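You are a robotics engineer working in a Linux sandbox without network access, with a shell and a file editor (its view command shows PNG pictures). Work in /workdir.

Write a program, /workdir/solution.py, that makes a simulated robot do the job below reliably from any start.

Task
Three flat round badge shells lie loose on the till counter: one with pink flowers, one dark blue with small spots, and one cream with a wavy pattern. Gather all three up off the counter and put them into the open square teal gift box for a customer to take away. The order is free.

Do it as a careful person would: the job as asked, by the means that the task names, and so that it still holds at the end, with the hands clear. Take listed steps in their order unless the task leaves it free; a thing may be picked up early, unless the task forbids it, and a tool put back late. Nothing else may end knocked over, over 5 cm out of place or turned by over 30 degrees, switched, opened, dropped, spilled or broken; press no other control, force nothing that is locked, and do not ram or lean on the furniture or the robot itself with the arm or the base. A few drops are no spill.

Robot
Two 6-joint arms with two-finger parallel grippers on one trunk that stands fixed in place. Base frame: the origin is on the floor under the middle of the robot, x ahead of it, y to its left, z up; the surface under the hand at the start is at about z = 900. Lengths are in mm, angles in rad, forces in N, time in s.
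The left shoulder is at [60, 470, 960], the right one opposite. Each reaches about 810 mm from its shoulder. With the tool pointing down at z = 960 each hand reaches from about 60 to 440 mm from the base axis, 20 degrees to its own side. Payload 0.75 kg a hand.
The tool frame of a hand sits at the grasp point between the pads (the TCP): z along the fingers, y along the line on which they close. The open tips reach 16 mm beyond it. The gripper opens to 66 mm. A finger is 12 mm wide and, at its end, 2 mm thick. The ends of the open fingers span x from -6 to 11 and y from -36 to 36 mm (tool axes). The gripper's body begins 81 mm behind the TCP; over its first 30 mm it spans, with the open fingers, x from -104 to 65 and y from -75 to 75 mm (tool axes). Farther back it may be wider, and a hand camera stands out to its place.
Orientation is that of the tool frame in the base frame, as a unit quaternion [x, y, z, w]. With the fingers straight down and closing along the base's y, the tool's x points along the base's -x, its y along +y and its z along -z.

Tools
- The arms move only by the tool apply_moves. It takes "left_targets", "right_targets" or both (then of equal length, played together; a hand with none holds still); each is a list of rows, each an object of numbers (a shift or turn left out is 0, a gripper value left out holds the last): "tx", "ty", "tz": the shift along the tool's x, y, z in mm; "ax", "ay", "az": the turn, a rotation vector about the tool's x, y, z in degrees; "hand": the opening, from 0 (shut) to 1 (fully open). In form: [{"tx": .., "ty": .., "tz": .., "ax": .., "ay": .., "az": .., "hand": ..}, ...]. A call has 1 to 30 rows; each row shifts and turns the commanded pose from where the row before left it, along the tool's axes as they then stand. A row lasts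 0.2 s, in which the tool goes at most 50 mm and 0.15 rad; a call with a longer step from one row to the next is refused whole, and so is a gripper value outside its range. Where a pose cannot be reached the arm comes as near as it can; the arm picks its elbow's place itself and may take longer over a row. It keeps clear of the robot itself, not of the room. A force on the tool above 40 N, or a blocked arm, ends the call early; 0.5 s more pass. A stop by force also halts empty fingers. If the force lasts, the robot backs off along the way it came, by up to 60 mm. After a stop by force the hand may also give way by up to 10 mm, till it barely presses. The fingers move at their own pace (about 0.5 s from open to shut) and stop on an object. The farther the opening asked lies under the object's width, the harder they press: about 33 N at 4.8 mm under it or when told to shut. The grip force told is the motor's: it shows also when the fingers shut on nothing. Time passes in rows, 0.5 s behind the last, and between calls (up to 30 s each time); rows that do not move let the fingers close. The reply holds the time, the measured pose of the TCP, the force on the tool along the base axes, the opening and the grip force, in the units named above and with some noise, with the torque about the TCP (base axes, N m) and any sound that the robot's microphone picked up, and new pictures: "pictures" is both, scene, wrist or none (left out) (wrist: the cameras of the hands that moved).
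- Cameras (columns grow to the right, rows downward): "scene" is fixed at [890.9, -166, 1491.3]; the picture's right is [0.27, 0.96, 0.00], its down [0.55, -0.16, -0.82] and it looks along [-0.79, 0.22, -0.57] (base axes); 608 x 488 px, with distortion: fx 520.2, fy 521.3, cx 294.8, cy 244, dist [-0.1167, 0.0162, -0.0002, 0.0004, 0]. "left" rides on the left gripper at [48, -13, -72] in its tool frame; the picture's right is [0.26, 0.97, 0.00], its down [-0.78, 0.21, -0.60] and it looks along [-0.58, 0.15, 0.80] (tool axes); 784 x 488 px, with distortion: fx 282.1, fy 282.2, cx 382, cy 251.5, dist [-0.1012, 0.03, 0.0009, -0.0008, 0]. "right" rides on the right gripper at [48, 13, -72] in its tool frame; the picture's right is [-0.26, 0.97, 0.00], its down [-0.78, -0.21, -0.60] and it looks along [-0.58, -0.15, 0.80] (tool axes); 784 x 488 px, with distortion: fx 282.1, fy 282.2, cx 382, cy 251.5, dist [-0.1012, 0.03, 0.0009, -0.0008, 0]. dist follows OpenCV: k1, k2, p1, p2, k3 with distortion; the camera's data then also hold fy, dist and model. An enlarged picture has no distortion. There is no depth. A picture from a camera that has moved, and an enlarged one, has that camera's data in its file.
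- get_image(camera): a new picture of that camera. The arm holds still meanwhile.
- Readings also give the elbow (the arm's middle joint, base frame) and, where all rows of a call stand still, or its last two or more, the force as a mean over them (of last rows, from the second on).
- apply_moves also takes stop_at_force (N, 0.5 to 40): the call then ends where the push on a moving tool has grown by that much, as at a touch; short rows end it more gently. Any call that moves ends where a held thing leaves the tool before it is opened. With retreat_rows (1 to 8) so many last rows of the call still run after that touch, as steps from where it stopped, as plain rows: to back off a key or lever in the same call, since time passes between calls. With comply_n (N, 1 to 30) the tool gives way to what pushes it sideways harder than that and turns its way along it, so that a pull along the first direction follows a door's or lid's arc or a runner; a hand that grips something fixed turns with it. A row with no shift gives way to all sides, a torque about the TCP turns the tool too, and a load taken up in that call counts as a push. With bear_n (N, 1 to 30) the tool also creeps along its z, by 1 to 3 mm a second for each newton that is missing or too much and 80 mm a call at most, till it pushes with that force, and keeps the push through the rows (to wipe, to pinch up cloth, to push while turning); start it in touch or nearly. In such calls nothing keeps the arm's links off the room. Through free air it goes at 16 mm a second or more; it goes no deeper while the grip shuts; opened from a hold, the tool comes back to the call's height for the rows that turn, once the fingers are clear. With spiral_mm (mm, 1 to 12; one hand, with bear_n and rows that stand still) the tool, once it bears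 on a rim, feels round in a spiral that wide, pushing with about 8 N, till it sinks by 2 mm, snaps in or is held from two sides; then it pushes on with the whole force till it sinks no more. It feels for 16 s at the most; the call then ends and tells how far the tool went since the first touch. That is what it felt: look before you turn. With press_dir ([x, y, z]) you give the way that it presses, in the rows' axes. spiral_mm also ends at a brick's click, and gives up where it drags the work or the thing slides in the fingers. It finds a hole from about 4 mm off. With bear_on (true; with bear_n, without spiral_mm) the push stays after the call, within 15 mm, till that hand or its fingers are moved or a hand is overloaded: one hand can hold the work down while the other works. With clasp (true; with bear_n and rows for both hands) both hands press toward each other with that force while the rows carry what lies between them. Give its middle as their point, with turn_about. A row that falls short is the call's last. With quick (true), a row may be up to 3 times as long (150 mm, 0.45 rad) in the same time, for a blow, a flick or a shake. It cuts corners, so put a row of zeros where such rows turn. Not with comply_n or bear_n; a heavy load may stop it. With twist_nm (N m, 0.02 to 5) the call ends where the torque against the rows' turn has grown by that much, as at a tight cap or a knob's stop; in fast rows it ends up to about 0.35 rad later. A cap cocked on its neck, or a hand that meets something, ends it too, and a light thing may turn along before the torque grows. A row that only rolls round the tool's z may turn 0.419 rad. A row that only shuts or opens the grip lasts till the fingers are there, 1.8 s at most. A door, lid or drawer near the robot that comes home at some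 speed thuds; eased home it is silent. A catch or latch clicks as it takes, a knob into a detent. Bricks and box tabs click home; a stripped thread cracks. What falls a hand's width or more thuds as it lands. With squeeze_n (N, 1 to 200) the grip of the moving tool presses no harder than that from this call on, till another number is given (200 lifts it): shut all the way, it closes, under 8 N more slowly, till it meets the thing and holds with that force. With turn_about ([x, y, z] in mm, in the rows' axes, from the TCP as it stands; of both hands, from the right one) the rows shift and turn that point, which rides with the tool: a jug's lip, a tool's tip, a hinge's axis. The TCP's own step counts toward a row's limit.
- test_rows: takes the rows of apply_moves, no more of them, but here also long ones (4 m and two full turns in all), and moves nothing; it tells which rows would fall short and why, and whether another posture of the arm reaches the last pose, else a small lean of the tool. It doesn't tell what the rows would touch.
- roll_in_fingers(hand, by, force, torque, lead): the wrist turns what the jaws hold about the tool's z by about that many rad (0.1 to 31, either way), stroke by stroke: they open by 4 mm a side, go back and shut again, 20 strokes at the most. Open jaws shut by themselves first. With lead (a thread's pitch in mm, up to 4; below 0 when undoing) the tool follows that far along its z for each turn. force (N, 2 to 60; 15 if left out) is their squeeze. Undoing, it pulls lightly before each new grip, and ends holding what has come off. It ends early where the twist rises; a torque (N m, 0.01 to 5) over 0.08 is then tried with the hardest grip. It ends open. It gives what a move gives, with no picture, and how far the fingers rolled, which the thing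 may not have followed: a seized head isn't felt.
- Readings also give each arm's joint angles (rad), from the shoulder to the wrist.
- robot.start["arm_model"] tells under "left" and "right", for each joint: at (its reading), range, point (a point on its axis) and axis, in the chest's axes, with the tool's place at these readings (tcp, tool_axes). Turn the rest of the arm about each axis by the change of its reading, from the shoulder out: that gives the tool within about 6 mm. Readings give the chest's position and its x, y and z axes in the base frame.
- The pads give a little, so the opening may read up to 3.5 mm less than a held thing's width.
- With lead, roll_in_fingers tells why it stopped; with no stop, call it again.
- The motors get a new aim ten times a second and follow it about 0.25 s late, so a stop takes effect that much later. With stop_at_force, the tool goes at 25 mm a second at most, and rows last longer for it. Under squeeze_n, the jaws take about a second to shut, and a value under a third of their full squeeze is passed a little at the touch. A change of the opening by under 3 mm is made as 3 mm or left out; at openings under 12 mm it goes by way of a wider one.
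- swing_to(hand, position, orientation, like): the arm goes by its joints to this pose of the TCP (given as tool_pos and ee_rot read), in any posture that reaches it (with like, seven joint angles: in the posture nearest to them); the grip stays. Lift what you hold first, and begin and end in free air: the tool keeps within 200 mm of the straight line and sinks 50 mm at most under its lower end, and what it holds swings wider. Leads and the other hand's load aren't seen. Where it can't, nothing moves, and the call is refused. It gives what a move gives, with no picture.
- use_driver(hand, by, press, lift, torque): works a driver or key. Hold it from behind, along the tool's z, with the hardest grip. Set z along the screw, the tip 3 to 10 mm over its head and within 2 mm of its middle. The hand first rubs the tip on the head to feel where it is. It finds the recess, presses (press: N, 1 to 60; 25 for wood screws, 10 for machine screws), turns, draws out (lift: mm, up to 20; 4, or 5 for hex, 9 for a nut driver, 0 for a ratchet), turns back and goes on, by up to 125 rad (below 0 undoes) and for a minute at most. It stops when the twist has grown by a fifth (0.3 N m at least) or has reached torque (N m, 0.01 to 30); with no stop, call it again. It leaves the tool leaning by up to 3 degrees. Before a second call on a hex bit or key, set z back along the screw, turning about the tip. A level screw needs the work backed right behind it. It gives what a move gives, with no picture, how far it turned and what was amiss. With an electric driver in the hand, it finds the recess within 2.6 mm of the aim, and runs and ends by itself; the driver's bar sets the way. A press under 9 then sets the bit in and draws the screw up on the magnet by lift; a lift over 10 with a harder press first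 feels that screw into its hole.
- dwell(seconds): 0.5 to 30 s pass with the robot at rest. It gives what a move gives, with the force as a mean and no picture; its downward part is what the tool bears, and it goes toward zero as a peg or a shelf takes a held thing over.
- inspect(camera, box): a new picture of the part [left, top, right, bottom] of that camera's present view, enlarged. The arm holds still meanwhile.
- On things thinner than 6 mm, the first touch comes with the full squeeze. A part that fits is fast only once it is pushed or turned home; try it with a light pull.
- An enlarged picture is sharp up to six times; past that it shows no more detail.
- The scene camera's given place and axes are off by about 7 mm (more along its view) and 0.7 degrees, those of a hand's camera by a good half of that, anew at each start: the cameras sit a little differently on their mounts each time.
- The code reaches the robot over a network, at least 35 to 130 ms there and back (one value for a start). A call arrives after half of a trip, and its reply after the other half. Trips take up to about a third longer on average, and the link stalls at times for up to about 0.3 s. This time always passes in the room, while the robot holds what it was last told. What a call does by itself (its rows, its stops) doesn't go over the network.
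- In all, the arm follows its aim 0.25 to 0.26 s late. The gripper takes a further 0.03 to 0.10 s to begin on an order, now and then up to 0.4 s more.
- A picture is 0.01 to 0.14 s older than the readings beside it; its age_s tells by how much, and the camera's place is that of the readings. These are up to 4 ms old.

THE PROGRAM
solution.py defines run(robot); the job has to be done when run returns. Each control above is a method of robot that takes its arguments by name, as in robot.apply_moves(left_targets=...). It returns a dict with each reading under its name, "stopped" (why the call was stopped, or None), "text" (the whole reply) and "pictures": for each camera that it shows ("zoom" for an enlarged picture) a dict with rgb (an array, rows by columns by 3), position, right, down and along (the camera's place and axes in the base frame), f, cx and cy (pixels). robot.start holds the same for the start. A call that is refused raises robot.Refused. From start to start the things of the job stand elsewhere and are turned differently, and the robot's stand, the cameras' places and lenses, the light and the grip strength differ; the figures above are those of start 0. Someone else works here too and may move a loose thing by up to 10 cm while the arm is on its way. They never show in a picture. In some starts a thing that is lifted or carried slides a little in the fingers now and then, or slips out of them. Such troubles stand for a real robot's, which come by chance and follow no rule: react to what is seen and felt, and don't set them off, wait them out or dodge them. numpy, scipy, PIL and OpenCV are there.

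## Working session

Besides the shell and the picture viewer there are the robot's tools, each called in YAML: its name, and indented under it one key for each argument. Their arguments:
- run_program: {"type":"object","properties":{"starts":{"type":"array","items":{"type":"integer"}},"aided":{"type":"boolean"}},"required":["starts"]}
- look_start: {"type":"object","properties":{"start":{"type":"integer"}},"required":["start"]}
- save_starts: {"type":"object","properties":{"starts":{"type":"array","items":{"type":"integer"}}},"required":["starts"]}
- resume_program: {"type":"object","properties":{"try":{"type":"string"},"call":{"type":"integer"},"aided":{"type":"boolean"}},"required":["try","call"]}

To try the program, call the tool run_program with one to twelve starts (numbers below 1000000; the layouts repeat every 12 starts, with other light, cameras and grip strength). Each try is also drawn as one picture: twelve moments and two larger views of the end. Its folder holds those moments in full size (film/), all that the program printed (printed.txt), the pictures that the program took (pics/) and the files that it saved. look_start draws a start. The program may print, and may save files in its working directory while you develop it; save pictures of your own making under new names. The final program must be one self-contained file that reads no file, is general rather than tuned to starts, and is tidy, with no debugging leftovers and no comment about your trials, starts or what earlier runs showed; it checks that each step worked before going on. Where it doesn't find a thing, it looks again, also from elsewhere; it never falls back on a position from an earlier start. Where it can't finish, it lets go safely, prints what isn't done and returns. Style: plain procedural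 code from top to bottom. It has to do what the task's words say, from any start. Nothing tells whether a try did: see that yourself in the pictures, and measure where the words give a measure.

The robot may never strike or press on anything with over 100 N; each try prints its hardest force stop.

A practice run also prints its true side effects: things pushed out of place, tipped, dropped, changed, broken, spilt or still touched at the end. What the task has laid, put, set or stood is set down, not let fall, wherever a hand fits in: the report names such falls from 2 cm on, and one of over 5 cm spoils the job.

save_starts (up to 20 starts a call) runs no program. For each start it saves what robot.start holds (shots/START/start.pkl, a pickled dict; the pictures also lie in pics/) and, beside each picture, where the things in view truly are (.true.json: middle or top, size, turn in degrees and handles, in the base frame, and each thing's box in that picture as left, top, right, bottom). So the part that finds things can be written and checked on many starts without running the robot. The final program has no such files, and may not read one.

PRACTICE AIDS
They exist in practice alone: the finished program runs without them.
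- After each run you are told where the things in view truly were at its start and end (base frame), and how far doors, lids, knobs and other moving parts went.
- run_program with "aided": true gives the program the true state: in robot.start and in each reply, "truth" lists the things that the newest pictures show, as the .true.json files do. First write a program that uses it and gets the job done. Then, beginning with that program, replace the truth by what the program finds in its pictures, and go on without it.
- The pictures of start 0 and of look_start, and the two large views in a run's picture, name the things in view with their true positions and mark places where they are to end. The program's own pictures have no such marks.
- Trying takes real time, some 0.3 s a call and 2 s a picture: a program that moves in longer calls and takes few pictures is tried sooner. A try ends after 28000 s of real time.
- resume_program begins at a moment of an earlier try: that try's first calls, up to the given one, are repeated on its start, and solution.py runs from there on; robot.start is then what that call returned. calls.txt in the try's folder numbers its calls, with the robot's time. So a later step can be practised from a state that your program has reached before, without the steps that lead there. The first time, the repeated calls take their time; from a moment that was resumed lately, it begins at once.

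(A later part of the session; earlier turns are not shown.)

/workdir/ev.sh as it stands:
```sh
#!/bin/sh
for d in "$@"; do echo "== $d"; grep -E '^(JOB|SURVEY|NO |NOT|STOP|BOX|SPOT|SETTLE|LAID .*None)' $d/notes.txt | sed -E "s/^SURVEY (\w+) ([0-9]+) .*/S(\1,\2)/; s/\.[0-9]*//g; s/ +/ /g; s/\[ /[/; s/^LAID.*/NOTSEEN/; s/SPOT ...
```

run_program:
  starts: [100,101,102,103,104,105,106,107,108,109,110,111]

```text
start 100: the program ran to its end; ended at 130 s after 58 calls; force stops 0; side effects: none; picture: runs/013_start100/film.png
truly, at the start (base frame, mm): badge blank middle [267.0, 74.0, 903.0], turned 164.0 degrees; open gift box middle [323.0, -131.0, 940.0], turned -24.0 degrees; badge blank middle [390.0, 60.0, 903.0], turned -90.0 degrees; badge blank middle [470.0, 40.0, 903.0], turned -90.0 degrees; order card middle [300.0, 260.0, 900.0], turned -90.0 degrees; receipt printer lid middle [545.0, 205.0, 1004.0], turned to -0.0 degrees (shut 0.0, open 95.0); paper carrier bag middle [380.0, -320.0, 1016.0]; receipt printer middle [493.0, 170.0, 939.0], turned -90.0 degrees; gift card middle [287.0, 420.0, 930.0], turned -90.0 degrees; gift card middle [264.0, 420.0, 930.0], turned -90.0 degrees; gift card holder middle [275.0, 420.0, 911.0], turned -90.0 degrees; pen middle [520.0, -200.0, 905.0], turned -78.0 degrees; card terminal middle [430.0, 420.0, 935.0], turned -90.0 degrees
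truly, at the end (base frame, mm): badge blank middle [333.0, -96.0, 907.0], turned 164.0 degrees; open gift box middle [323.0, -131.0, 940.0], turned -24.0 degrees; badge blank middle [309.0, -154.0, 907.0], turned -79.0 degrees; badge blank middle [353.0, -142.0, 913.0], turned -147.0 degrees; paper carrier bag middle [380.0, -320.0, 1016.0]; order card middle [300.0, 260.0, 900.0], turned -90.0 degrees; receipt printer lid middle [545.0, 205.0, 1004.0], turned to -0.0 degrees (shut 0.0, open 95.0); gift card middle [264.0, 420.0, 930.0], turned -90.0 degrees; gift card middle [287.0, 420.0, 930.0], turned -90.0 degrees; gift card holder middle [275.0, 420.0, 911.0], turned -90.0 degrees; receipt printer middle [493.0, 170.0, 939.0], turned -90.0 degrees; pen middle [520.0, -200.0, 905.0], turned -78.0 degrees; card terminal middle [430.0, 420.0, 935.0], turned -90.0 degrees
truly, parts that move: receipt printer lid turns from 0 (shut) to 95 (open) degrees: -0 at the start, -0 to -0 on the way, -0 at the end; till rolls drawer slides from 0 (shut) to 390 (open) mm: 0 at the start, 0 to 0 on the way, 0 at the end; string drawer slides from 0 (shut) to 390 (open) mm: 0 at the start, 0 to 0 on the way, 0 at the end
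All three badge shells lie in the gift box.

start 101: the program ran to its end; ended at 181 s after 74 calls; force stops 0; side effects: none; picture: runs/013_start101/film.png
truly, at the start (base frame, mm): badge blank middle [336.0, -12.0, 903.0], turned -54.0 degrees; open gift box middle [368.0, -165.0, 940.0], turned 4.0 degrees; badge blank middle [302.0, 174.0, 903.0], turned -95.0 degrees; badge blank middle [477.0, 15.0, 903.0], turned -138.0 degrees; paper carrier bag middle [380.0, -320.0, 1016.0]; order card middle [300.0, 260.0, 900.0], turned -90.0 degrees; receipt printer lid middle [545.0, 205.0, 1004.0], turned to -0.0 degrees (shut 0.0, open 95.0); receipt printer middle [493.0, 170.0, 939.0], turned -90.0 degrees; gift card middle [264.0, 420.0, 930.0], turned -90.0 degrees; gift card middle [286.0, 420.0, 930.0], turned -90.0 degrees; gift card holder middle [275.0, 420.0, 911.0], turned -90.0 degrees; card terminal middle [430.0, 420.0, 935.0], turned -90.0 degrees; pen middle [520.0, -200.0, 905.0], turned -78.0 degrees
truly, at the end (base frame, mm): badge blank middle [365.0, -129.0, 907.0], turned -19.0 degrees; open gift box middle [368.0, -165.0, 940.0], turned 4.0 degrees; badge blank middle [335.0, -166.0, 912.0], turned -156.0 degrees; badge blank middle [393.0, -164.0, 912.0], turned -137.0 degrees; paper carrier bag middle [380.0, -320.0, 1016.0]; order card middle [300.0, 260.0, 900.0], turned -90.0 degrees; receipt printer lid middle [545.0, 205.0, 1004.0], turned to -0.0 degrees (shut 0.0, open 95.0); gift card middle [264.0, 420.0, 930.0], turned -90.0 degrees; gift card middle [286.0, 420.0, 930.0], turned -90.0 degrees; receipt printer middle [493.0, 170.0, 939.0], turned -90.0 degrees; pen middle [520.0, -200.0,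 905.0], turned -78.0 degrees; gift card holder middle [275.0, 420.0, 911.0], turned -90.0 degrees; card terminal middle [430.0, 420.0, 935.0], turned -90.0 degrees
truly, parts that move: receipt printer lid turns from 0 (shut) to 95 (open) degrees: -0 at the start, -0 to -0 on the way, -0 at the end; till rolls drawer slides from 0 (shut) to 390 (open) mm: 0 at the start, 0 to 0 on the way, 0 at the end; string drawer slides from 0 (shut) to 390 (open) mm: 0 at the start, 0 to 0 on the way, 0 at the end
All three badge shells lie in the gift box.

start 102: the program ran to its end; ended at 134 s after 58 calls; force stops 0; side effects: none; picture: runs/013_start102/film.png
truly, at the start (base frame, mm): badge blank middle [352.0, -15.0, 903.0], turned 8.0 degrees; open gift box middle [299.0, -154.0, 940.0], turned -94.0 degrees; badge blank middle [390.0, 60.0, 903.0], turned -90.0 degrees; badge blank middle [473.0, -52.0, 903.0], turned 110.0 degrees; paper carrier bag middle [380.0, -320.0, 1016.0]; order card middle [300.0, 260.0, 900.0], turned -90.0 degrees; receipt printer lid middle [545.0, 205.0, 1004.0], turned to -0.0 degrees (shut 0.0, open 95.0); pen middle [520.0, -200.0, 905.0], turned -78.0 degrees; receipt printer middle [493.0, 170.0, 939.0], turned -90.0 degrees; gift card middle [287.0, 420.0, 930.0], turned -90.0 degrees; gift card middle [264.0, 420.0, 930.0], turned -90.0 degrees; gift card holder middle [275.0, 420.0, 911.0], turned -90.0 degrees; card terminal middle [430.0, 420.0, 935.0], turned -90.0 degrees
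truly, at the end (base frame, mm): badge blank middle [296.0, -189.0, 914.0], turned 38.0 degrees; open gift box middle [298.0, -154.0, 940.0], turned -94.0 degrees; badge blank middle [298.0, -120.0, 907.0], turned -64.0 degrees; badge blank middle [329.0, -155.0, 912.0], turned 104.0 degrees; order card middle [300.0, 260.0, 900.0], turned -90.0 degrees; paper carrier bag middle [380.0, -320.0, 1016.0]; receipt printer lid middle [545.0, 205.0, 1004.0], turned to -0.0 degrees (shut 0.0, open 95.0); gift card middle [264.0, 420.0, 930.0], turned -90.0 degrees; gift card middle [287.0, 420.0, 930.0], turned -90.0 degrees; gift card holder middle [275.0, 420.0, 911.0], turned -90.0 degrees; receipt printer middle [493.0, 170.0, 939.0], turned -90.0 degrees; pen middle [520.0, -200.0, 905.0], turned -78.0 degrees; card terminal middle [430.0, 420.0, 935.0], turned -90.0 degrees
truly, parts that move: receipt printer lid turns from 0 (shut) to 95 (open) degrees: -0 at the start, -0 to -0 on the way, -0 at the end; till cash key slides from 0 (shut) to 5 (open) mm: -0 at the start, -0 to -0 on the way, -0 at the end; till rolls drawer slides from 0 (shut) to 390 (open) mm: 0 at the start, 0 to 0 on the way, 0 at the end; string drawer slides from 0 (shut) to 390 (open) mm: 0 at the start, 0 to 0 on the way, 0 at the end
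All three badge shells lie in the gift box.

start 103: the program ran to its end; ended at 212 s after 87 calls; force stops 0; side effects: none; picture: runs/013_start103/film.png
truly, at the start (base frame, mm): badge blank middle [265.0, 136.0, 903.0], turned 126.0 degrees; open gift box middle [343.0, -135.0, 940.0], turned 2.0 degrees; badge blank middle [393.0, 24.0, 903.0], turned -78.0 degrees; badge blank middle [470.0, 40.0, 903.0], turned -90.0 degrees; paper carrier bag middle [380.0, -320.0, 1016.0]; order card middle [300.0, 260.0, 900.0], turned -90.0 degrees; receipt printer lid middle [545.0, 205.0, 1004.0], turned to -0.0 degrees (shut 0.0, open 95.0); receipt printer middle [493.0, 170.0, 939.0], turned -90.0 degrees; gift card middle [264.0, 420.0, 930.0], turned -90.0 degrees; gift card middle [286.0, 420.0, 930.0], turned -90.0 degrees; gift card holder middle [275.0, 420.0, 911.0], turned -90.0 degrees; card terminal middle [430.0, 420.0, 935.0], turned -90.0 degrees; pen middle [520.0, -200.0, 905.0], turned -78.0 degrees
truly, at the end (base frame, mm): badge blank middle [341.0, -102.0, 907.0], turned 151.0 degrees; open gift box middle [340.0, -137.0, 940.0], turned 3.0 degrees; badge blank middle [393.0, -135.0, 907.0], turned -166.0 degrees; badge blank middle [309.0, -139.0, 911.0], turned -132.0 degrees; paper carrier bag middle [380.0, -320.0, 1016.0]; order card middle [300.0, 260.0, 900.0], turned -90.0 degrees; receipt printer lid middle [545.0, 205.0, 1004.0], turned to -0.0 degrees (shut 0.0, open 95.0); gift card middle [264.0, 420.0, 930.0], turned -90.0 degrees; gift card middle [286.0, 420.0, 930.0], turned -90.0 degrees; receipt printer middle [493.0, 170.0, 939.0], turned -90.0 degrees; gift card holder middle [275.0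, 420.0, 911.0], turned -90.0 degrees; pen middle [520.0, -200.0, 905.0], turned -78.0 degrees; card terminal middle [430.0, 420.0, 935.0], turned -90.0 degrees
truly, parts that move: receipt printer lid turns from 0 (shut) to 95 (open) degrees: -0 at the start, -0 to -0 on the way, -0 at the end; till cash key slides from 0 (shut) to 5 (open) mm: -0 at the start, -0 to -0 on the way, -0 at the end; till rolls drawer slides from 0 (shut) to 390 (open) mm: 0 at the start, 0 to 0 on the way, 0 at the end; string drawer slides from 0 (shut) to 390 (open) mm: 0 at the start, 0 to 0 on the way, 0 at the end
All three badge shells lie in the gift box.

start 104: the program ran to its end; ended at 237 s after 90 calls; force stops 0; side effects: none; picture: runs/013_start104/film.png
truly, at the start (base frame, mm): badge blank middle [291.0, 23.0, 903.0], turned -7.0 degrees; open gift box middle [326.0, -140.0, 940.0], turned -154.0 degrees; badge blank middle [410.0, 27.0, 903.0], turned 179.0 degrees; badge blank middle [470.0, 40.0, 903.0], turned -90.0 degrees; paper carrier bag middle [380.0, -320.0, 1016.0]; order card middle [300.0, 260.0, 900.0], turned -90.0 degrees; receipt printer lid middle [545.0, 205.0, 1004.0], turned to -0.0 degrees (shut 0.0, open 95.0); receipt printer middle [493.0, 170.0, 939.0], turned -90.0 degrees; pen middle [520.0, -200.0, 905.0], turned -78.0 degrees; gift card middle [264.0, 420.0, 930.0], turned -90.0 degrees; gift card middle [287.0, 420.0, 930.0], turned -90.0 degrees; gift card holder middle [275.0, 420.0, 911.0], turned -90.0 degrees; card terminal middle [430.0, 420.0, 935.0], turned -90.0 degrees
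truly, at the end (base frame, mm): badge blank middle [358.0, -124.0, 907.0], turned -59.0 degrees; open gift box middle [326.0, -140.0, 940.0], turned -154.0 degrees; badge blank middle [294.0, -155.0, 907.0], turned 174.0 degrees; badge blank middle [350.0, -69.0, 911.0], turned -128.0 degrees; paper carrier bag middle [380.0, -320.0, 1016.0]; gift card middle [264.0, 420.0, 930.0], turned -90.0 degrees; gift card middle [287.0, 420.0, 930.0], turned -90.0 degrees; gift card holder middle [275.0, 420.0, 911.0], turned -90.0 degrees; order card middle [300.0, 260.0, 900.0], turned -90.0 degrees; card terminal middle [430.0, 420.0, 935.0], turned -90.0 degrees
truly, parts that move: receipt printer lid turns from 0 (shut) to 95 (open) degrees: -0 at the start, -0 to -0 on the way, -0 at the end; till rolls drawer slides from 0 (shut) to 390 (open) mm: 0 at the start, 0 to 0 on the way, 0 at the end; string drawer slides from 0 (shut) to 390 (open) mm: 0 at the start, 0 to 0 on the way, 0 at the end
Not done: only 2 of the three badge shells are known to lie in the gift box. Seen outside of it: none

start 105: the program ran to its end; ended at 269 s after 101 calls; force stops 0; side effects: none; picture: runs/013_start105/film.png
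truly, at the start (base frame, mm): badge blank middle [262.0, 178.0, 903.0], turned -89.0 degrees; open gift box middle [339.0, -99.0, 940.0], turned 10.0 degrees; badge blank middle [390.0, 60.0, 903.0], turned -90.0 degrees; badge blank middle [470.0, 40.0, 903.0], turned -90.0 degrees; order card middle [300.0, 260.0, 900.0], turned -90.0 degrees; receipt printer lid middle [545.0, 205.0, 1004.0], turned to -0.0 degrees (shut 0.0, open 95.0); paper carrier bag middle [381.0, -322.0, 1016.0]; gift card middle [287.0, 420.0, 930.0], turned -90.0 degrees; gift card middle [264.0, 420.0, 930.0], turned -90.0 degrees; gift card holder middle [275.0, 420.0, 911.0], turned -90.0 degrees; receipt printer middle [493.0, 170.0, 939.0], turned -90.0 degrees; card terminal middle [430.0, 420.0, 935.0], turned -90.0 degrees; pen middle [520.0, -200.0, 905.0], turned -78.0 degrees
truly, at the end (base frame, mm): badge blank middle [383.0, -89.0, 907.0], turned -142.0 degrees; open gift box middle [337.0, -99.0, 940.0], turned 10.0 degrees; badge blank middle [312.0, -72.0, 907.0], turned -46.0 degrees; badge blank middle [337.0, -75.0, 914.0], turned -179.0 degrees; order card middle [300.0, 260.0, 900.0], turned -90.0 degrees; paper carrier bag middle [381.0, -322.0, 1016.0]; receipt printer lid middle [545.0, 205.0, 1004.0], turned to -0.0 degrees (shut 0.0, open 95.0); gift card middle [264.0, 420.0, 930.0], turned -90.0 degrees; gift card middle [287.0, 420.0, 930.0], turned -90.0 degrees; gift card holder middle [275.0, 420.0, 911.0], turned -90.0 degrees; receipt printer middle [493.0, 170.0, 939.0], turned -90.0 degrees; pen middle [520.0, -200.0, 905.0], turned -78.0 degrees; card terminal middle [430.0, 420.0, 935.0], turned -90.0 degrees
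truly, parts that move: receipt printer lid turns from 0 (shut) to 95 (open) degrees: -0 at the start, -0 to -0 on the way, -0 at the end; till rolls drawer slides from 0 (shut) to 390 (open) mm: 0 at the start, 0 to 0 on the way, 0 at the end; string drawer slides from 0 (shut) to 390 (open) mm: 0 at the start, 0 to 0 on the way, 0 at the end
All three badge shells lie in the gift box.

start 106: the program ran to its end; ended at 231 s after 90 calls; force stops 0; side effects: none; picture: runs/013_start106/film.png
truly, at the start (base frame, mm): badge blank middle [355.0, 175.0, 903.0], turned 17.0 degrees; open gift box middle [358.0, -78.0, 940.0], turned 98.0 degrees; badge blank middle [440.0, 110.0, 903.0], turned -90.0 degrees; badge blank middle [520.0, 90.0, 903.0], turned -90.0 degrees; paper carrier bag middle [430.0, -270.0, 1016.0]; order card middle [350.0, 310.0, 900.0], turned -90.0 degrees; receipt printer lid middle [595.0, 255.0, 1004.0], turned to -0.0 degrees (shut 0.0, open 95.0); gift card middle [314.0, 470.0, 930.0], turned -90.0 degrees; gift card middle [336.0, 470.0, 930.0], turned -90.0 degrees; receipt printer middle [543.0, 220.0, 939.0], turned -90.0 degrees; gift card holder middle [325.0, 470.0, 911.0], turned -90.0 degrees; card terminal middle [480.0, 470.0, 935.0], turned -90.0 degrees
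truly, at the end (base frame, mm): badge blank middle [353.0, -42.0, 907.0], turned 58.0 degrees; open gift box middle [358.0, -74.0, 940.0], turned 98.0 degrees; badge blank middle [362.0, -112.0, 907.0], turned -129.0 degrees; badge blank middle [362.0, -114.0, 914.0], turned 176.0 degrees; paper carrier bag middle [430.0, -270.0, 1016.0]; order card middle [350.0, 310.0, 900.0], turned -90.0 degrees; receipt printer lid middle [595.0, 255.0, 1004.0], turned to -0.0 degrees (shut 0.0, open 95.0); gift card middle [314.0, 470.0, 930.0], turned -90.0 degrees; gift card middle [336.0, 470.0, 930.0], turned -90.0 degrees; pen middle [570.0, -150.0, 905.0], turned -78.0 degrees; gift card holder middle [325.0, 470.0, 911.0], turned -90.0 degrees; receipt printer middle [543.0, 220.0, 939.0], turned -90.0 degrees
truly, parts that move: receipt printer lid turns from 0 (shut) to 95 (open) degrees: -0 at the start, -0 to -0 on the way, -0 at the end; till rolls drawer slides from 0 (shut) to 390 (open) mm: 0 at the start, 0 to 0 on the way, 0 at the end; string drawer slides from 0 (shut) to 390 (open) mm: 0 at the start, 0 to 0 on the way, 0 at the end
All three badge shells lie in the gift box.

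start 107: the program ran to its end; ended at 164 s after 69 calls; force stops 0; side effects: none; picture: runs/013_start107/film.png
truly, at the start (base frame, mm): badge blank middle [298.0, 49.0, 903.0], turned 115.0 degrees; open gift box middle [314.0, -200.0, 940.0], turned 179.0 degrees; badge blank middle [390.0, 10.0, 903.0], turned -90.0 degrees; badge blank middle [470.0, -10.0, 903.0], turned -90.0 degrees; order card middle [300.0, 210.0, 900.0], turned -90.0 degrees; paper carrier bag middle [380.0, -370.0, 1016.0]; receipt printer lid middle [545.0, 155.0, 1004.0], turned to -0.0 degrees (shut 0.0, open 95.0); receipt printer middle [493.0, 120.0, 939.0], turned -90.0 degrees; gift card middle [287.0, 370.0, 930.0], turned -90.0 degrees; gift card middle [264.0, 370.0, 930.0], turned -90.0 degrees; gift card holder middle [275.0, 370.0, 911.0], turned -90.0 degrees; pen middle [520.0, -250.0, 905.0], turned -78.0 degrees; card terminal middle [430.0, 370.0, 935.0], turned -90.0 degrees
truly, at the end (base frame, mm): badge blank middle [315.0, -162.0, 907.0], turned 138.0 degrees; open gift box middle [314.0, -200.0, 940.0], turned 179.0 degrees; badge blank middle [352.0, -201.0, 911.0], turned -146.0 degrees; badge blank middle [282.0, -198.0, 911.0], turned -132.0 degrees; order card middle [300.0, 210.0, 900.0], turned -90.0 degrees; paper carrier bag middle [380.0, -370.0, 1016.0]; receipt printer lid middle [545.0, 155.0, 1004.0], turned to -0.0 degrees (shut 0.0, open 95.0); gift card middle [264.0, 370.0, 930.0], turned -90.0 degrees; gift card middle [287.0, 370.0, 930.0], turned -90.0 degrees; gift card holder middle [275.0, 370.0, 911.0], turned -90.0 degrees; receipt printer middle [493.0, 120.0, 939.0], turned -90.0 degrees; card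 terminal middle [430.0, 370.0, 935.0], turned -90.0 degrees; pen middle [520.0, -250.0, 905.0], turned -78.0 degrees
truly, parts that move: receipt printer lid turns from 0 (shut) to 95 (open) degrees: -0 at the start, -0 to -0 on the way, -0 at the end; till cash key slides from 0 (shut) to 5 (open) mm: -0 at the start, -0 to -0 on the way, -0 at the end; till rolls drawer slides from 0 (shut) to 390 (open) mm: 0 at the start, 0 to 0 on the way, 0 at the end; string drawer slides from 0 (shut) to 390 (open) mm: 0 at the start, 0 to 0 on the way, 0 at the end
All three badge shells lie in the gift box.

start 108: the program ran to its end; ended at 142 s after 59 calls; force stops 0; side effects: none; picture: runs/013_start108/film.png
truly, at the start (base frame, mm): badge blank middle [287.0, 71.0, 903.0], turned 157.0 degrees; open gift box middle [325.0, -92.0, 940.0], turned 11.0 degrees; badge blank middle [390.0, 60.0, 903.0], turned -90.0 degrees; badge blank middle [470.0, 40.0, 903.0], turned -90.0 degrees; paper carrier bag middle [380.0, -320.0, 1016.0]; order card middle [300.0, 260.0, 900.0], turned -90.0 degrees; receipt printer lid middle [545.0, 205.0, 1004.0], turned to -0.0 degrees (shut 0.0, open 95.0); receipt printer middle [493.0, 170.0, 939.0], turned -90.0 degrees; gift card middle [264.0, 420.0, 930.0], turned -90.0 degrees; gift card middle [286.0, 420.0, 930.0], turned -90.0 degrees; gift card holder middle [275.0, 420.0, 911.0], turned -90.0 degrees; card terminal middle [430.0, 420.0, 935.0], turned -90.0 degrees; pen middle [520.0, -200.0, 905.0], turned -78.0 degrees
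truly, at the end (base frame, mm): badge blank middle [358.0, -75.0, 907.0], turned 102.0 degrees; open gift box middle [323.0, -83.0, 940.0], turned 11.0 degrees; badge blank middle [315.0, -53.0, 912.0], turned -102.0 degrees; badge blank middle [332.0, -135.0, 907.0], turned -70.0 degrees; paper carrier bag middle [380.0, -320.0, 1016.0]; order card middle [300.0, 260.0, 900.0], turned -90.0 degrees; receipt printer lid middle [545.0, 205.0, 1004.0], turned to -0.0 degrees (shut 0.0, open 95.0); gift card middle [264.0, 420.0, 930.0], turned -90.0 degrees; gift card middle [286.0, 420.0, 930.0], turned -90.0 degrees; receipt printer middle [493.0, 170.0, 939.0], turned -90.0 degrees; gift card holder middle [275.0, 420.0, 911.0], turned -90.0 degrees; pen middle [520.0, -200.0, 905.0], turned -78.0 degrees; card terminal middle [430.0, 420.0, 935.0], turned -90.0 degrees
truly, parts that move: receipt printer lid turns from 0 (shut) to 95 (open) degrees: -0 at the start, -0 to -0 on the way, -0 at the end; till rolls drawer slides from 0 (shut) to 390 (open) mm: 0 at the start, 0 to 0 on the way, 0 at the end; string drawer slides from 0 (shut) to 390 (open) mm: 0 at the start, 0 to 0 on the way, 0 at the end
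All three badge shells lie in the gift box.

start 109: the program ran to its end; ended at 184 s after 74 calls; force stops 0; side effects: none; picture: runs/013_start109/film.png
truly, at the start (base frame, mm): badge blank middle [315.0, 184.0, 904.0], turned 0.0 degrees; open gift box middle [348.0, -162.0, 940.0], turned 87.0 degrees; badge blank middle [390.0, 60.0, 903.0], turned -90.0 degrees; badge blank middle [470.0, 40.0, 903.0], turned -90.0 degrees; order card middle [300.0, 260.0, 900.0], turned -90.0 degrees; paper carrier bag middle [380.0, -320.0, 1016.0]; receipt printer lid middle [545.0, 205.0, 1004.0], turned to -0.0 degrees (shut 0.0, open 95.0); gift card middle [287.0, 420.0, 930.0], turned -90.0 degrees; gift card middle [264.0, 420.0, 930.0], turned -90.0 degrees; gift card holder middle [275.0, 420.0, 911.0], turned -90.0 degrees; receipt printer middle [493.0, 170.0, 939.0], turned -90.0 degrees; card terminal middle [430.0, 420.0, 935.0], turned -90.0 degrees; pen middle [520.0, -200.0, 905.0], turned -78.0 degrees
truly, at the end (base frame, mm): badge blank middle [315.0, -160.0, 912.0], turned -113.0 degrees; open gift box middle [348.0, -162.0, 940.0], turned 87.0 degrees; badge blank middle [350.0, -132.0, 907.0], turned -62.0 degrees; badge blank middle [380.0, -166.0, 912.0], turned -122.0 degrees; paper carrier bag middle [380.0, -320.0, 1016.0]; order card middle [300.0, 257.0, 900.0], turned -90.0 degrees; receipt printer lid middle [545.0, 205.0, 1004.0], turned to -0.0 degrees (shut 0.0, open 95.0); gift card middle [264.0, 420.0, 930.0], turned -90.0 degrees; gift card middle [287.0, 420.0, 930.0], turned -90.0 degrees; gift card holder middle [275.0, 420.0, 911.0], turned -90.0 degrees; receipt printer middle [493.0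, 170.0, 939.0], turned -90.0 degrees; pen middle [520.0, -200.0, 905.0], turned -78.0 degrees; card terminal middle [430.0, 420.0, 935.0], turned -90.0 degrees
truly, parts that move: receipt printer lid turns from 0 (shut) to 95 (open) degrees: -0 at the start, -0 to -0 on the way, -0 at the end; till rolls drawer slides from 0 (shut) to 390 (open) mm: 0 at the start, 0 to 0 on the way, 0 at the end; string drawer slides from 0 (shut) to 390 (open) mm: 0 at the start, 0 to 0 on the way, 0 at the end
All three badge shells lie in the gift box.

start 110: the program ran to its end; ended at 188 s after 74 calls; force stops 0; side effects: none; picture: runs/013_start110/film.png
truly, at the start (base frame, mm): badge blank middle [302.0, 124.0, 903.0], turned 176.0 degrees; open gift box middle [353.0, -146.0, 940.0], turned -171.0 degrees; badge blank middle [390.0, 60.0, 903.0], turned -90.0 degrees; badge blank middle [472.0, -1.0, 903.0], turned 168.0 degrees; order card middle [300.0, 260.0, 900.0], turned -90.0 degrees; paper carrier bag middle [381.0, -322.0, 1016.0]; receipt printer lid middle [545.0, 205.0, 1004.0], turned to -0.0 degrees (shut 0.0, open 95.0); gift card middle [264.0, 420.0, 930.0], turned -90.0 degrees; gift card middle [287.0, 420.0, 930.0], turned -90.0 degrees; pen middle [520.0, -200.0, 905.0], turned -78.0 degrees; receipt printer middle [493.0, 170.0, 939.0], turned -90.0 degrees; gift card holder middle [275.0, 420.0, 911.0], turned -90.0 degrees; card terminal middle [430.0, 420.0, 935.0], turned -90.0 degrees
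truly, at the end (base frame, mm): badge blank middle [347.0, -116.0, 912.0], turned -150.0 degrees; open gift box middle [353.0, -146.0, 940.0], turned -171.0 degrees; badge blank middle [386.0, -139.0, 907.0], turned -139.0 degrees; badge blank middle [321.0, -153.0, 914.0], turned 123.0 degrees; paper carrier bag middle [381.0, -322.0, 1016.0]; order card middle [300.0, 260.0, 900.0], turned -90.0 degrees; receipt printer lid middle [545.0, 205.0, 1004.0], turned to -0.0 degrees (shut 0.0, open 95.0); gift card middle [264.0, 420.0, 930.0], turned -90.0 degrees; gift card middle [287.0, 420.0, 930.0], turned -90.0 degrees; receipt printer middle [493.0, 170.0, 939.0], turned -90.0 degrees; gift card holder middle [275.0, 420.0, 911.0], turned -90.0 degrees; pen middle [520.0, -200.0, 905.0], turned -78.0 degrees; card terminal middle [430.0, 420.0, 935.0], turned -90.0 degrees
truly, parts that move: receipt printer lid turns from 0 (shut) to 95 (open) degrees: -0 at the start, -0 to -0 on the way, -0 at the end; till rolls drawer slides from 0 (shut) to 390 (open) mm: 0 at the start, 0 to 0 on the way, 0 at the end; string drawer slides from 0 (shut) to 390 (open) mm: 0 at the start, 0 to 0 on the way, 0 at the end
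All three badge shells lie in the gift box.

start 111: the program ran to its end; ended at 161 s after 68 calls; force stops 0; side effects: none; picture: runs/013_start111/film.png
truly, at the start (base frame, mm): badge blank middle [327.0, 61.0, 903.0], turned -43.0 degrees; open gift box middle [395.0, -184.0, 940.0], turned -138.0 degrees; badge blank middle [440.0, 10.0, 903.0], turned -90.0 degrees; badge blank middle [520.0, -10.0, 903.0], turned -90.0 degrees; order card middle [350.0, 210.0, 900.0], turned -90.0 degrees; paper carrier bag middle [430.0, -370.0, 1016.0]; gift card middle [314.0, 370.0, 930.0], turned -90.0 degrees; gift card middle [336.0, 370.0, 930.0], turned -90.0 degrees; gift card holder middle [325.0, 370.0, 911.0], turned -90.0 degrees; receipt printer lid middle [595.0, 155.0, 1004.0], turned to -0.0 degrees (shut 0.0, open 95.0); receipt printer middle [543.0, 120.0, 939.0], turned -90.0 degrees; card terminal middle [480.0, 370.0, 935.0], turned -90.0 degrees; pen middle [570.0, -250.0, 905.0], turned -78.0 degrees
truly, at the end (base frame, mm): badge blank middle [419.0, -159.0, 907.0], turned -59.0 degrees; open gift box middle [394.0, -183.0, 940.0], turned -138.0 degrees; badge blank middle [369.0, -207.0, 907.0], turned -100.0 degrees; badge blank middle [412.0, -169.0, 914.0], turned -93.0 degrees; order card middle [350.0, 210.0, 900.0], turned -90.0 degrees; gift card middle [314.0, 370.0, 930.0], turned -90.0 degrees; gift card middle [336.0, 370.0, 930.0], turned -90.0 degrees; paper carrier bag middle [430.0, -370.0, 1016.0]; gift card holder middle [325.0, 370.0, 911.0], turned -90.0 degrees; receipt printer lid middle [595.0, 155.0, 1004.0], turned to -0.0 degrees (shut 0.0, open 95.0); card terminal middle [480.0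, 370.0, 935.0], turned -90.0 degrees; receipt printer middle [543.0, 120.0, 939.0], turned -90.0 degrees
truly, parts that move: receipt printer lid turns from 0 (shut) to 95 (open) degrees: -0 at the start, -0 to -0 on the way, -0 at the end; till cash key slides from 0 (shut) to 5 (open) mm: -0 at the start, -0 to -0 on the way, -0 at the end; till rolls drawer slides from 0 (shut) to 390 (open) mm: 0 at the start, 0 to 0 on the way, 0 at the end; string drawer slides from 0 (shut) to 390 (open) mm: 0 at the start, 0 to 0 on the way, 0 at the end
All three badge shells lie in the gift box.
```

```bash
cd /workdir; cp solution.py v/solution_013.py; ./ev.sh runs/013_* | sed -E 's/ (True|False);to (True|False)/ ->\2/; s/JOB //' | cut -c1-220
```

```text
== runs/013_start100
S(True,44)
  flowered right [271 70 900 68 10 ] ->True [344 -99 904 65 5 ]
  dark blue right [397 58 901 57 20 ] ->True [320 -153 909 65 0 ]
  cream right [478 37 902 35 35 ] ->True [363 -150 916 -24 20 ];S(True,96);

== runs/013_start101
S(True,51)
  flowered right [337 -4 900 59 5 ] ->True [365 -122 904 93 0 ]
  dark blue left [303 184 900 -49 0 ] ->False [318 82 900 -56 0 ]
  dark blue right [318 81 901 57 15 ] ->True [335 -161 913 3 5 ]
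  cream right [479 21 902 4 30 ] ->True [390 -155 923 3 10 ];S(True,90);

== runs/013_start102
S(True,44)
  dark blue right [395 49 902 57 25 ] ->True [308 -127 908 86 10 ]
  cream right [480 -62 902 6 25 ] ->True [338 -166 914 -3 15 ]
  flowered right [353 -28 900 56 -5 ] ->True [297 -200 917 86 -5 ];S(True,109);

== runs/013_start103
S(True,37)
  flowered right [262 134 901 71 20 ] ->True [334 -100 906 91 10 ]
  dark blue left [395 23 900 -53 10 ] ->False [318 60 901 -57 5 ]
  dark blue right [317 59 901 64 15 ] True;S(True,40)
  dark blue right [319 60 901 86 15 ] ->True [367 -139 913 1 5 ]
  cream right [453 36 902 37 30 ] ->True [306 -142 916 1 10 ];S(True,64);

== runs/013_start104
S(True,52)
  flowered right [292 23 900 79 5 ] ->True [359 -126 904 25 0 ]
  dark blue right [412 26 901 32 15 ] ->True [296 -153 907 25 0 ]
  cream right [474 40 902 21 35 ] ->True [346 -130 916 25 20 ];STOP ): the held thing left the tool; the commanded pose is now the measured one;NOT HELD 0 25;S(True,88);S(True,92);S(True,93);S(True,88);S(True,92);S(True,

== runs/013_start105
S(True,51)
  flowered right [262 176 902 72 30 ] ->True [378 -99 908 10 15 ];STOP : the held thing left the tool; the commanded pose is now the measured one;NOT HELD 0 19;S(True,48)
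  flowered right [341 144 902 65 30 ] ->True [383 -95 908 10 15 ]
  dark blue left [392 59 900 -50 10 ] ->False [276 81 901 -60 5 ]
  dark blue right [277 81 901 68 15 ] True;NO DISC;S(True,45)
  dark blue right [275 80 901 46 15 ] ->True [340 -64 913 100 5 ]
  cream left [476 40 901 6 20 ] ->True [339 -81 918 -79 20 ];S(True,77);

== runs/013_start106
S(True,24)
  flowered left [353 170 900 -45 0 ] ->True [366 -122 912 -81 25 ];STOP  the held thing left the tool; the commanded pose is now the measured one;NOT HELD 0 24;S(True,28)
  dark blue left [440 109 900 -43 0 ] ->True [366 -118 912 -81 25 ]
  face-down left [387 174 900 -79 0 ] ->False [318 103 900 -54 0 ]
  face-down right [317 103 901 65 20 ] ->True [354 -45 906 98 10 ]
  cream left [522 90 902 13 25 ] ->True [360 -117 912 -81 25 ];S(True,74);

== runs/013_start107
S(True,38)
  flowered right [302 49 900 64 10 ] ->True [320 -168 904 88 5 ]
  dark blue right [400 6 901 54 15 ] ->True [357 -204 913 -1 5 ]
  cream right [482 -13 902 24 25 ] True;NO DISC;S(True,76)
  cream right [405 -66 900 41 0 ] ->True [286 -201 910 -1 0 ];S(True,99);

== runs/013_start108
S(True,37)
  flowered right [288 70 900 67 10 ] ->True [364 -88 904 11 5 ]
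  dark blue left [391 58 900 -66 5 ] ->True [321 -62 912 -78 10 ]
  cream left [472 38 901 -98 15 ] ->True [331 -127 915 -78 25 ];S(True,67);

== runs/013_start109
S(True,52)
  dark blue right [393 62 901 57 20 ] ->True [350 -126 909 86 0 ]
  flowered left [319 183 900 -17 0 ] ->False [297 19 900 -62 0 ]
  flowered right [297 17 900 64 5 ] ->True [321 -164 910 -3 5 ]
  cream right [480 37 902 27 35 ] ->True [388 -167 915 -3 25 ];S(True,97);

== runs/013_start110
S(True,22)
  dark blue right [393 59 901 57 20 ] ->True [390 -143 907 9 5 ]
  flowered right [306 125 902 67 30 ] ->True [349 -112 916 99 10 ]
  cream left [476 -2 902 -71 25 ] ->False [297 18 903 -62 20 ]
  cream right [295 17 900 64 5 ] ->True [322 -153 918 9 0 ];S(True,82);

== runs/013_start111
S(True,14)
  flowered right [333 57 901 62 15 ] True;NO DISC;S(True,21)
  flowered right [327 -22 900 59 0 ] ->True [424 -157 903 42 0 ]
  dark blue right [442 11 901 51 20 ] ->True [368 -204 909 43 0 ]
  cream right [518 -8 902 45 25 ] ->True [410 -164 914 43 15 ];S(True,61);
```

```bash
cd /workdir && python - <<'EOF'
from PIL import Image
im=Image.open('runs/013_start104/film.png'); w,h=im.size
im.crop((0,600,w,h)).save('v/t.png')
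EOF
```

```text
(no output)
```

View /workdir/v/t.png

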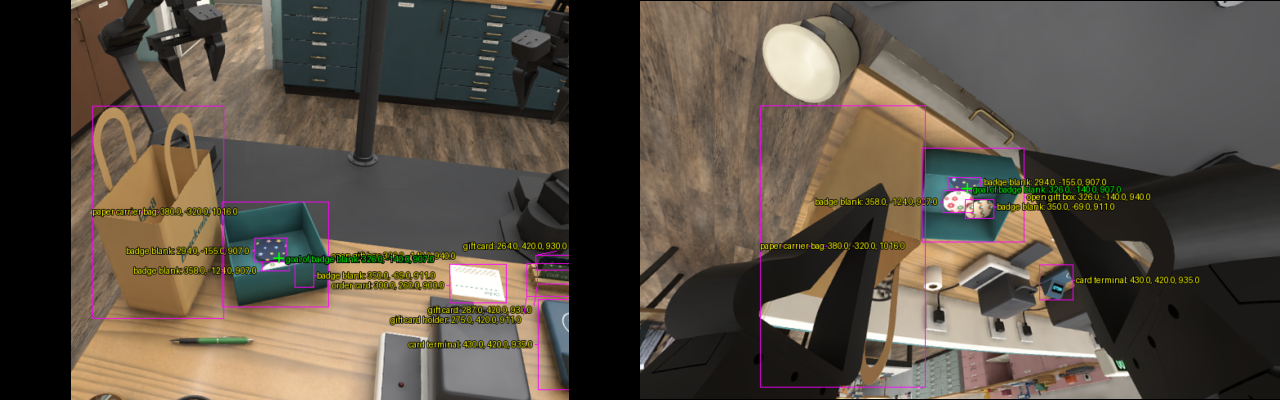

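```bash
cd /workdir && ls && cat build.sh && wc -l src/*.py && cat src/a_head.py src/a_note.py src/b_geom.py
```

```text
__pycache__
build.sh
conv.py
dev.py
ed.py
ev.sh
exp005.py
exp006.py
kin.py
lib.py
pics
runs
shots
show.py
sol.py
solution.py
src
start0
t1.py
t10.py
t11.py
t12.py
t13.py
t14.py
t15.py
t16.py
t17.py
t18.py
t19.py
t2.py
t20.py
t21.py
t22.py
t23.py
t24.py
t25.py
t26.py
t27.py
t28.py
t29.py
t3.py
t30.py
t31.py
t32.py
t33.py
t34.py
t35.py
t4.py
t5.py
t6.py
t7.py
t8.py
t9.py
v
vis.py
#!/bin/sh
cd /workdir && cat src/[a-z]_*.py > ${1:-sol.py}
   79 src/a_head.py
   13 src/a_note.py
  147 src/b_geom.py
  151 src/c_pics.py
  191 src/d_find.py
  174 src/e_look.py
  232 src/f_plan.py
  117 src/g_move.py
  218 src/h_job.py
 1322 total
"""Gather the three badge shells off the counter and lay them in the teal gift box.

The three cameras are lined up with each other on the outlines of the things they see, which
also shows how far each hand truly is from where it is read to be. A badge is gripped by its
rim with the fingertips on the counter; one that the hand nearer the box can't get at is first
laid within its reach by the other. Whenever a step fails, everything is looked for anew.

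Lengths are in mm and angles in rad. An aim is (x, y, z, heading, lean) of the fingertips.
"""
import itertools

import cv2
import numpy as np
from scipy import ndimage
from scipy.optimize import least_squares
from scipy.spatial.transform import Rotation

HANDS = ("left", "right")
UP = np.array([0.0, 0.0, 1.0])

# The counter, and the part of it that is searched (lower and upper corner).
COUNTER = 900.0
AREA = np.array([[230.0, -480.0], [700.0, 400.0]])
BADGE_AREA = np.array([[150.0, -380.0], [660.0, 380.0]])

# A badge: its shell, and the printed face that stands out a little over it.
PRINTS = ("flowered", "dark blue", "cream")
KINDS = PRINTS + ("face-down",)
SHELL_RADIUS, SHELL_HEIGHT = 29.0, 7.0
FACE_RADIUS, FACE_HEIGHT = 33.0, 5.0
RADII = {kind: FACE_RADIUS if kind in PRINTS else SHELL_RADIUS for kind in KINDS}

# The tall things, as blocks (lower and upper corner) about the middle of their foot:
# "blocks" give the outline that is looked for, "solids" what hides things and stands in the
# way, and "margin" the room that is left for rounded or uneven sides.
BOX_HALF, BOX_FLOOR, BOX_HEIGHT = 85.0, 3.0, 80.0
BAG_BLOCKS = [[(-103, -57, 2), (103, 57, 223)]]
PRINTER_BLOCKS = [[(-70, -91, 3), (73, 93, 50)], [(-66, -20, 49), (67, 92, 129)],
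                  [(-188, -4, 7), (-69, 75, 11)]]
SHAPES = {
    "box": dict(paint="teal", symmetry=np.pi / 2, margin=0, blocks=[[(-85, -85, 0), (85, 85, 80)]],
                solids=[[(-85, -85, 0), (-82, 85, 80)], [(82, -85, 0), (85, 85, 80)],
                        [(-85, -85, 0), (85, -82, 80)], [(-85, 82, 0), (85, 85, 80)]]),
    "bag": dict(paint="kraft", symmetry=np.pi, margin=4, blocks=BAG_BLOCKS,
                solids=BAG_BLOCKS + [[(-50, y - 3, 223), (50, y + 3, 341)] for y in (-55, 55)]),
    "printer": dict(paint="grey", symmetry=2 * np.pi, margin=4, blocks=PRINTER_BLOCKS,
                    solids=PRINTER_BLOCKS + [[(-101, 2, 95), (-66, 68, 107)]]),
}

# The arms. Joints: waist, shoulder, elbow, forearm roll, wrist pitch, wrist roll.
SHOULDERS = {"left": np.array([60.0, 470.0, 960.0]), "right": np.array([60.0, -470.0, 960.0])}
UPPER_ARM, FOREARM, HAND_LENGTH = 305.9, 300.0, 199.7
FULL_OPENING, GRIPPED = 66.0, 56.0
TIP = np.array([1.5, 0.0, 16.0])  # midway between the fingertips, tool axes

# How far a camera may be from where it is read to be: shift, and turn about the TCP.
FAR_OFF = np.array([12.0, 12.0, 8.0, 0.06, 0.06, 0.06])

# The least share of the box's outline that lies on edges while it hasn't been moved.
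BOX_FIT = 0.45

# The longest and the easy distance from shoulder to wrist, and how far the joints are turned.
LONGEST_SPAN, EASY_SPAN = 594.0, 570.0
JOINT_LIMITS = np.array([[-2.9, -1.5, 0.25, -1.3, 0.3, -3.0], [2.9, 1.35, 2.7, 1.3, 2.16, 3.0]])

# How far each joint rests from its command after turning up (first row) or down.
JOINT_LAG = np.array([[-0.003, 0.000, -0.005, -0.004, -0.006, -0.005],
                      [0.004, 0.040, 0.020, 0.004, 0.010, 0.005]])

# Aims high above everything: at rest over the robot's own stand, and for looking at the counter.
REST = {"left": np.array([150, 320, 1180, -0.9, 0.1]), "right": np.array([150, -320, 1180, 0.9, 0.1])}
LOOKOUTS = [
    {"left": np.array([255, 140, 1185, -0.3, 0.23]), "right": np.array([245, -110, 1185, 0.26, 0.25])},
    {"left": np.array([410, 215, 1165, -0.35, 0.28]), "right": np.array([290, -90, 1170, 0.65, 0.35])},
    {"left": np.array([420, 120, 1085, -1.05, 0.3]), "right": np.array([220, -190, 1170, 0.4, 0.33])},
]
HOVER = 105.0
EASY_LEAN = 0.5
HANDOVER_COST = 15.0


def note(*things):
    with open("notes.txt", "a") as f, np.printoptions(suppress=True, linewidth=200):
        print(*[np.round(t, 2) if isinstance(t, (float, np.floating, np.ndarray)) else t for t in things], file=f)


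def keep(cell, view):
    import copy, pickle
    cell["kept"] = cell.get("kept", 0) + 1
    state = copy.deepcopy({k: v for k, v in cell.items() if k != "robot"})
    pickle.dump(state, open("kept%02d.pkl" % cell["kept"], "wb"))
    note("kept", cell["kept"])


# ---------------------------------------------------------------- geometry

def spin(vector):
    """The rotation matrix of a rotation vector."""
    return cv2.Rodrigues(np.array(vector, float))[0]


def turn(axis, angle):
    return spin([angle * (axis == name) for name in "xyz"])


def spin_between(a, b):
    """The rotation vector, in base axes, that turns orientation a into b."""
    return Rotation.from_matrix(b @ a.T).as_rotvec()


def unit(v):
    return v / (np.linalg.norm(v, axis=-1, keepdims=True) + 1e-12)


def tool_pose(aim):
    """The TCP and tool axes for an aim (x, y, z, heading, lean) of the fingertips.

    The fingers point down with their tips level, lean toward the heading and close across it.
    """
    rot = turn("z", aim[3]) @ turn("y", -aim[4]) @ np.diag([-1.0, 1.0, -1.0])
    return aim[:3] - rot @ TIP, rot


def backed(aim, rise):
    """The aim drawn back along the fingers until it has risen this much."""
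    return aim - rise / np.cos(aim[4]) * np.r_[tool_pose(aim)[1][:, 2], 0, 0]


def to_world(place, points):
    """Points of a thing that stands on the counter at place = (x, y, turn)."""
    return np.asarray(points, float) @ turn("z", place[2]).T + [place[0], place[1], COUNTER]


def to_local(place, points):
    return (np.asarray(points, float) - [place[0], place[1], COUNTER]) @ turn("z", place[2])


def wrist_reach(hand, pos, rot):
    return pos - HAND_LENGTH * rot[:, 2] - SHOULDERS[hand]


def solve_joints(hand, pos, rot):
    """Joint angles for a tool pose; beyond the arm's reach they point toward it."""
    reach = wrist_reach(hand, pos, rot)
    span = np.clip(np.linalg.norm(reach), 50.0, UPPER_ARM + FOREARM - 1.0)
    waist = np.arctan2(reach[1], reach[0])
    shoulder = (np.arctan2(np.hypot(reach[0], reach[1]), reach[2])
                - np.arccos((UPPER_ARM ** 2 + span ** 2 - FOREARM ** 2) / (2 * UPPER_ARM * span)))
    elbow = np.arccos((span ** 2 - UPPER_ARM ** 2 - FOREARM ** 2) / (2 * UPPER_ARM * FOREARM))
    m = (turn("z", waist) @ turn("y", shoulder + elbow)).T @ rot
    return np.array([waist, shoulder, elbow, np.arctan2(m[1, 2], m[0, 2]),
                     np.arccos(np.clip(m[2, 2], -1, 1)), np.arctan2(m[2, 1], -m[2, 0])])


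def link_frames(hand, joints):
    """The poses of the upper arm, the forearm and the tool; z runs along each."""
    upper = turn("z", joints[0]) @ turn("y", joints[1])
    fore = upper @ turn("y", joints[2])
    tool = fore @ turn("z", joints[3]) @ turn("y", joints[4]) @ turn("z", joints[5])
    elbow = SHOULDERS[hand] + UPPER_ARM * upper[:, 2]
    tcp = elbow + FOREARM * fore[:, 2] + HAND_LENGTH * tool[:, 2]
    return (SHOULDERS[hand], upper), (elbow, fore), (tcp, tool)


def prism(front, back, spacing):
    """Points on a prism between two rectangles, each given as (x0, x1, y0, y1, z)."""
    front, back = np.array(front, float), np.array(back, float)
    points = []
    for share in np.linspace(0, 1, int(abs(front[4] - back[4]) / spacing) + 2):
        x0, x1, y0, y1, z = front + share * (back - front)
        xs = np.linspace(x0, x1, int(abs(x1 - x0) / spacing) + 2)
        ys = np.linspace(y0, y1, int(abs(y1 - y0) / spacing) + 2)
        points += [(x, y, z) for x in xs for y in ys
                   if share == 0 or x in (x0, x1) or y in (y0, y1)]
    return np.array(points)


def gripper_parts(hand):
    """The open gripper in tool axes: the four finger parts, then its body, camera and wrist."""
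    side = 1 if hand == "right" else -1
    finger = prism((-3.5, 6.5, 33, 35, 16), (-25, 23, 38, 61, -45), 7)
    slide = prism((-22, 22, 38, 62, -45), (-18, 20, 38, 62, -81), 10)
    return [finger, slide, finger * [1, -1, 1], slide * [1, -1, 1],
            prism((-22, 24, -75, 75, -81), (-22, 24, -75, 75, -100), 12),
            prism((-104, 34, -24, 24, -88), (-114, 34, -24, 24, -135), 16),
            prism((44, 65, 3 * side, 26 * side, -70), (30, 65, 3 * side, 26 * side, -95), 10),
            prism((-30, 30, -35, 35, -135), (-35, 35, -35, 35, -225), 30)]


GRIPPERS = {hand: gripper_parts(hand) for hand in HANDS}
# All that a held badge may fill as it turns between the fingertips, in tool axes.
LOAD = TIP + FACE_RADIUS * unit(prism((-1, 1, -1, 1, 1), (-1, 1, -1, 1, -0.6), 0.5))
UPPER_PART = prism((-35, 25, -35, 35, 0), (-80, 15, -35, 35, UPPER_ARM), 30)
FORE_PARTS = [prism((-30, 26, -50, 50, -28), (-24, 24, -50, 50, 28), 14),
              prism((-24, 24, -50, 50, 28), (-22, 22, -24, 24, 64), 14),
              prism((-22, 22, -24, 24, 64), (-22, 22, -24, 24, 190), 20),
              prism((-28, 28, -32, 50, 190), (-28, 28, -32, 36, FOREARM + 22), 20)]


def arm_parts(hand, pos, rot, opening=FULL_OPENING):
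    """Point sets that outline the gripper's parts and the two links."""
    upper, fore, _ = link_frames(hand, solve_joints(hand, pos, rot))
    inward = np.array([1, 1, -1, -1, 0, 0, 0, 0]) * (FULL_OPENING - opening) / 2
    return ([(part - [0, dy, 0]) @ rot.T + pos for part, dy in zip(GRIPPERS[hand], inward)]
            + [part @ fore[1].T + fore[0] for part in FORE_PARTS] + [UPPER_PART @ upper[1].T + upper[0]])


def distances(places, points):
    """How far each point lies from the nearest of the tall things; below zero inside one."""
    nearest = np.full(points.shape[:-1], np.inf)
    for name in SHAPES.keys() & places.keys():
        local = to_local(places[name], points)
        for low, high in SHAPES[name]["solids"]:
            out = np.maximum(np.subtract(low, local), local - high)
            gap = np.linalg.norm(np.maximum(out, 0), axis=-1) + np.minimum(out.max(-1), 0)
            nearest = np.minimum(nearest, gap - SHAPES[name]["margin"])
    return nearest


def hidden(places, eye, points):
    """Which points the tall things hide from this eye."""
    behind = np.zeros(points.shape[:-1], bool)
    for name in SHAPES.keys() & places.keys():
        start = to_local(places[name], eye)
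        ray = to_local(places[name], points) - start + 1e-9
        for low, high in SHAPES[name]["solids"]:
            a, b = (np.add(low, 0.5) - start) / ray, (np.subtract(high, 0.5) - start) / ray
            enter, leave = np.minimum(a, b).max(-1), np.maximum(a, b).min(-1)
            behind |= (enter < leave) & (enter > 0) & (enter < 1)
    return behind


def in_box(places, point):
    return "box" in places and abs(to_local(places["box"], point)[:2]).max() < BOX_HALF - 10


def loose(places):
    """The kinds of the badges that are known to lie outside the box."""
    return [kind for kind in KINDS if kind in places]
```

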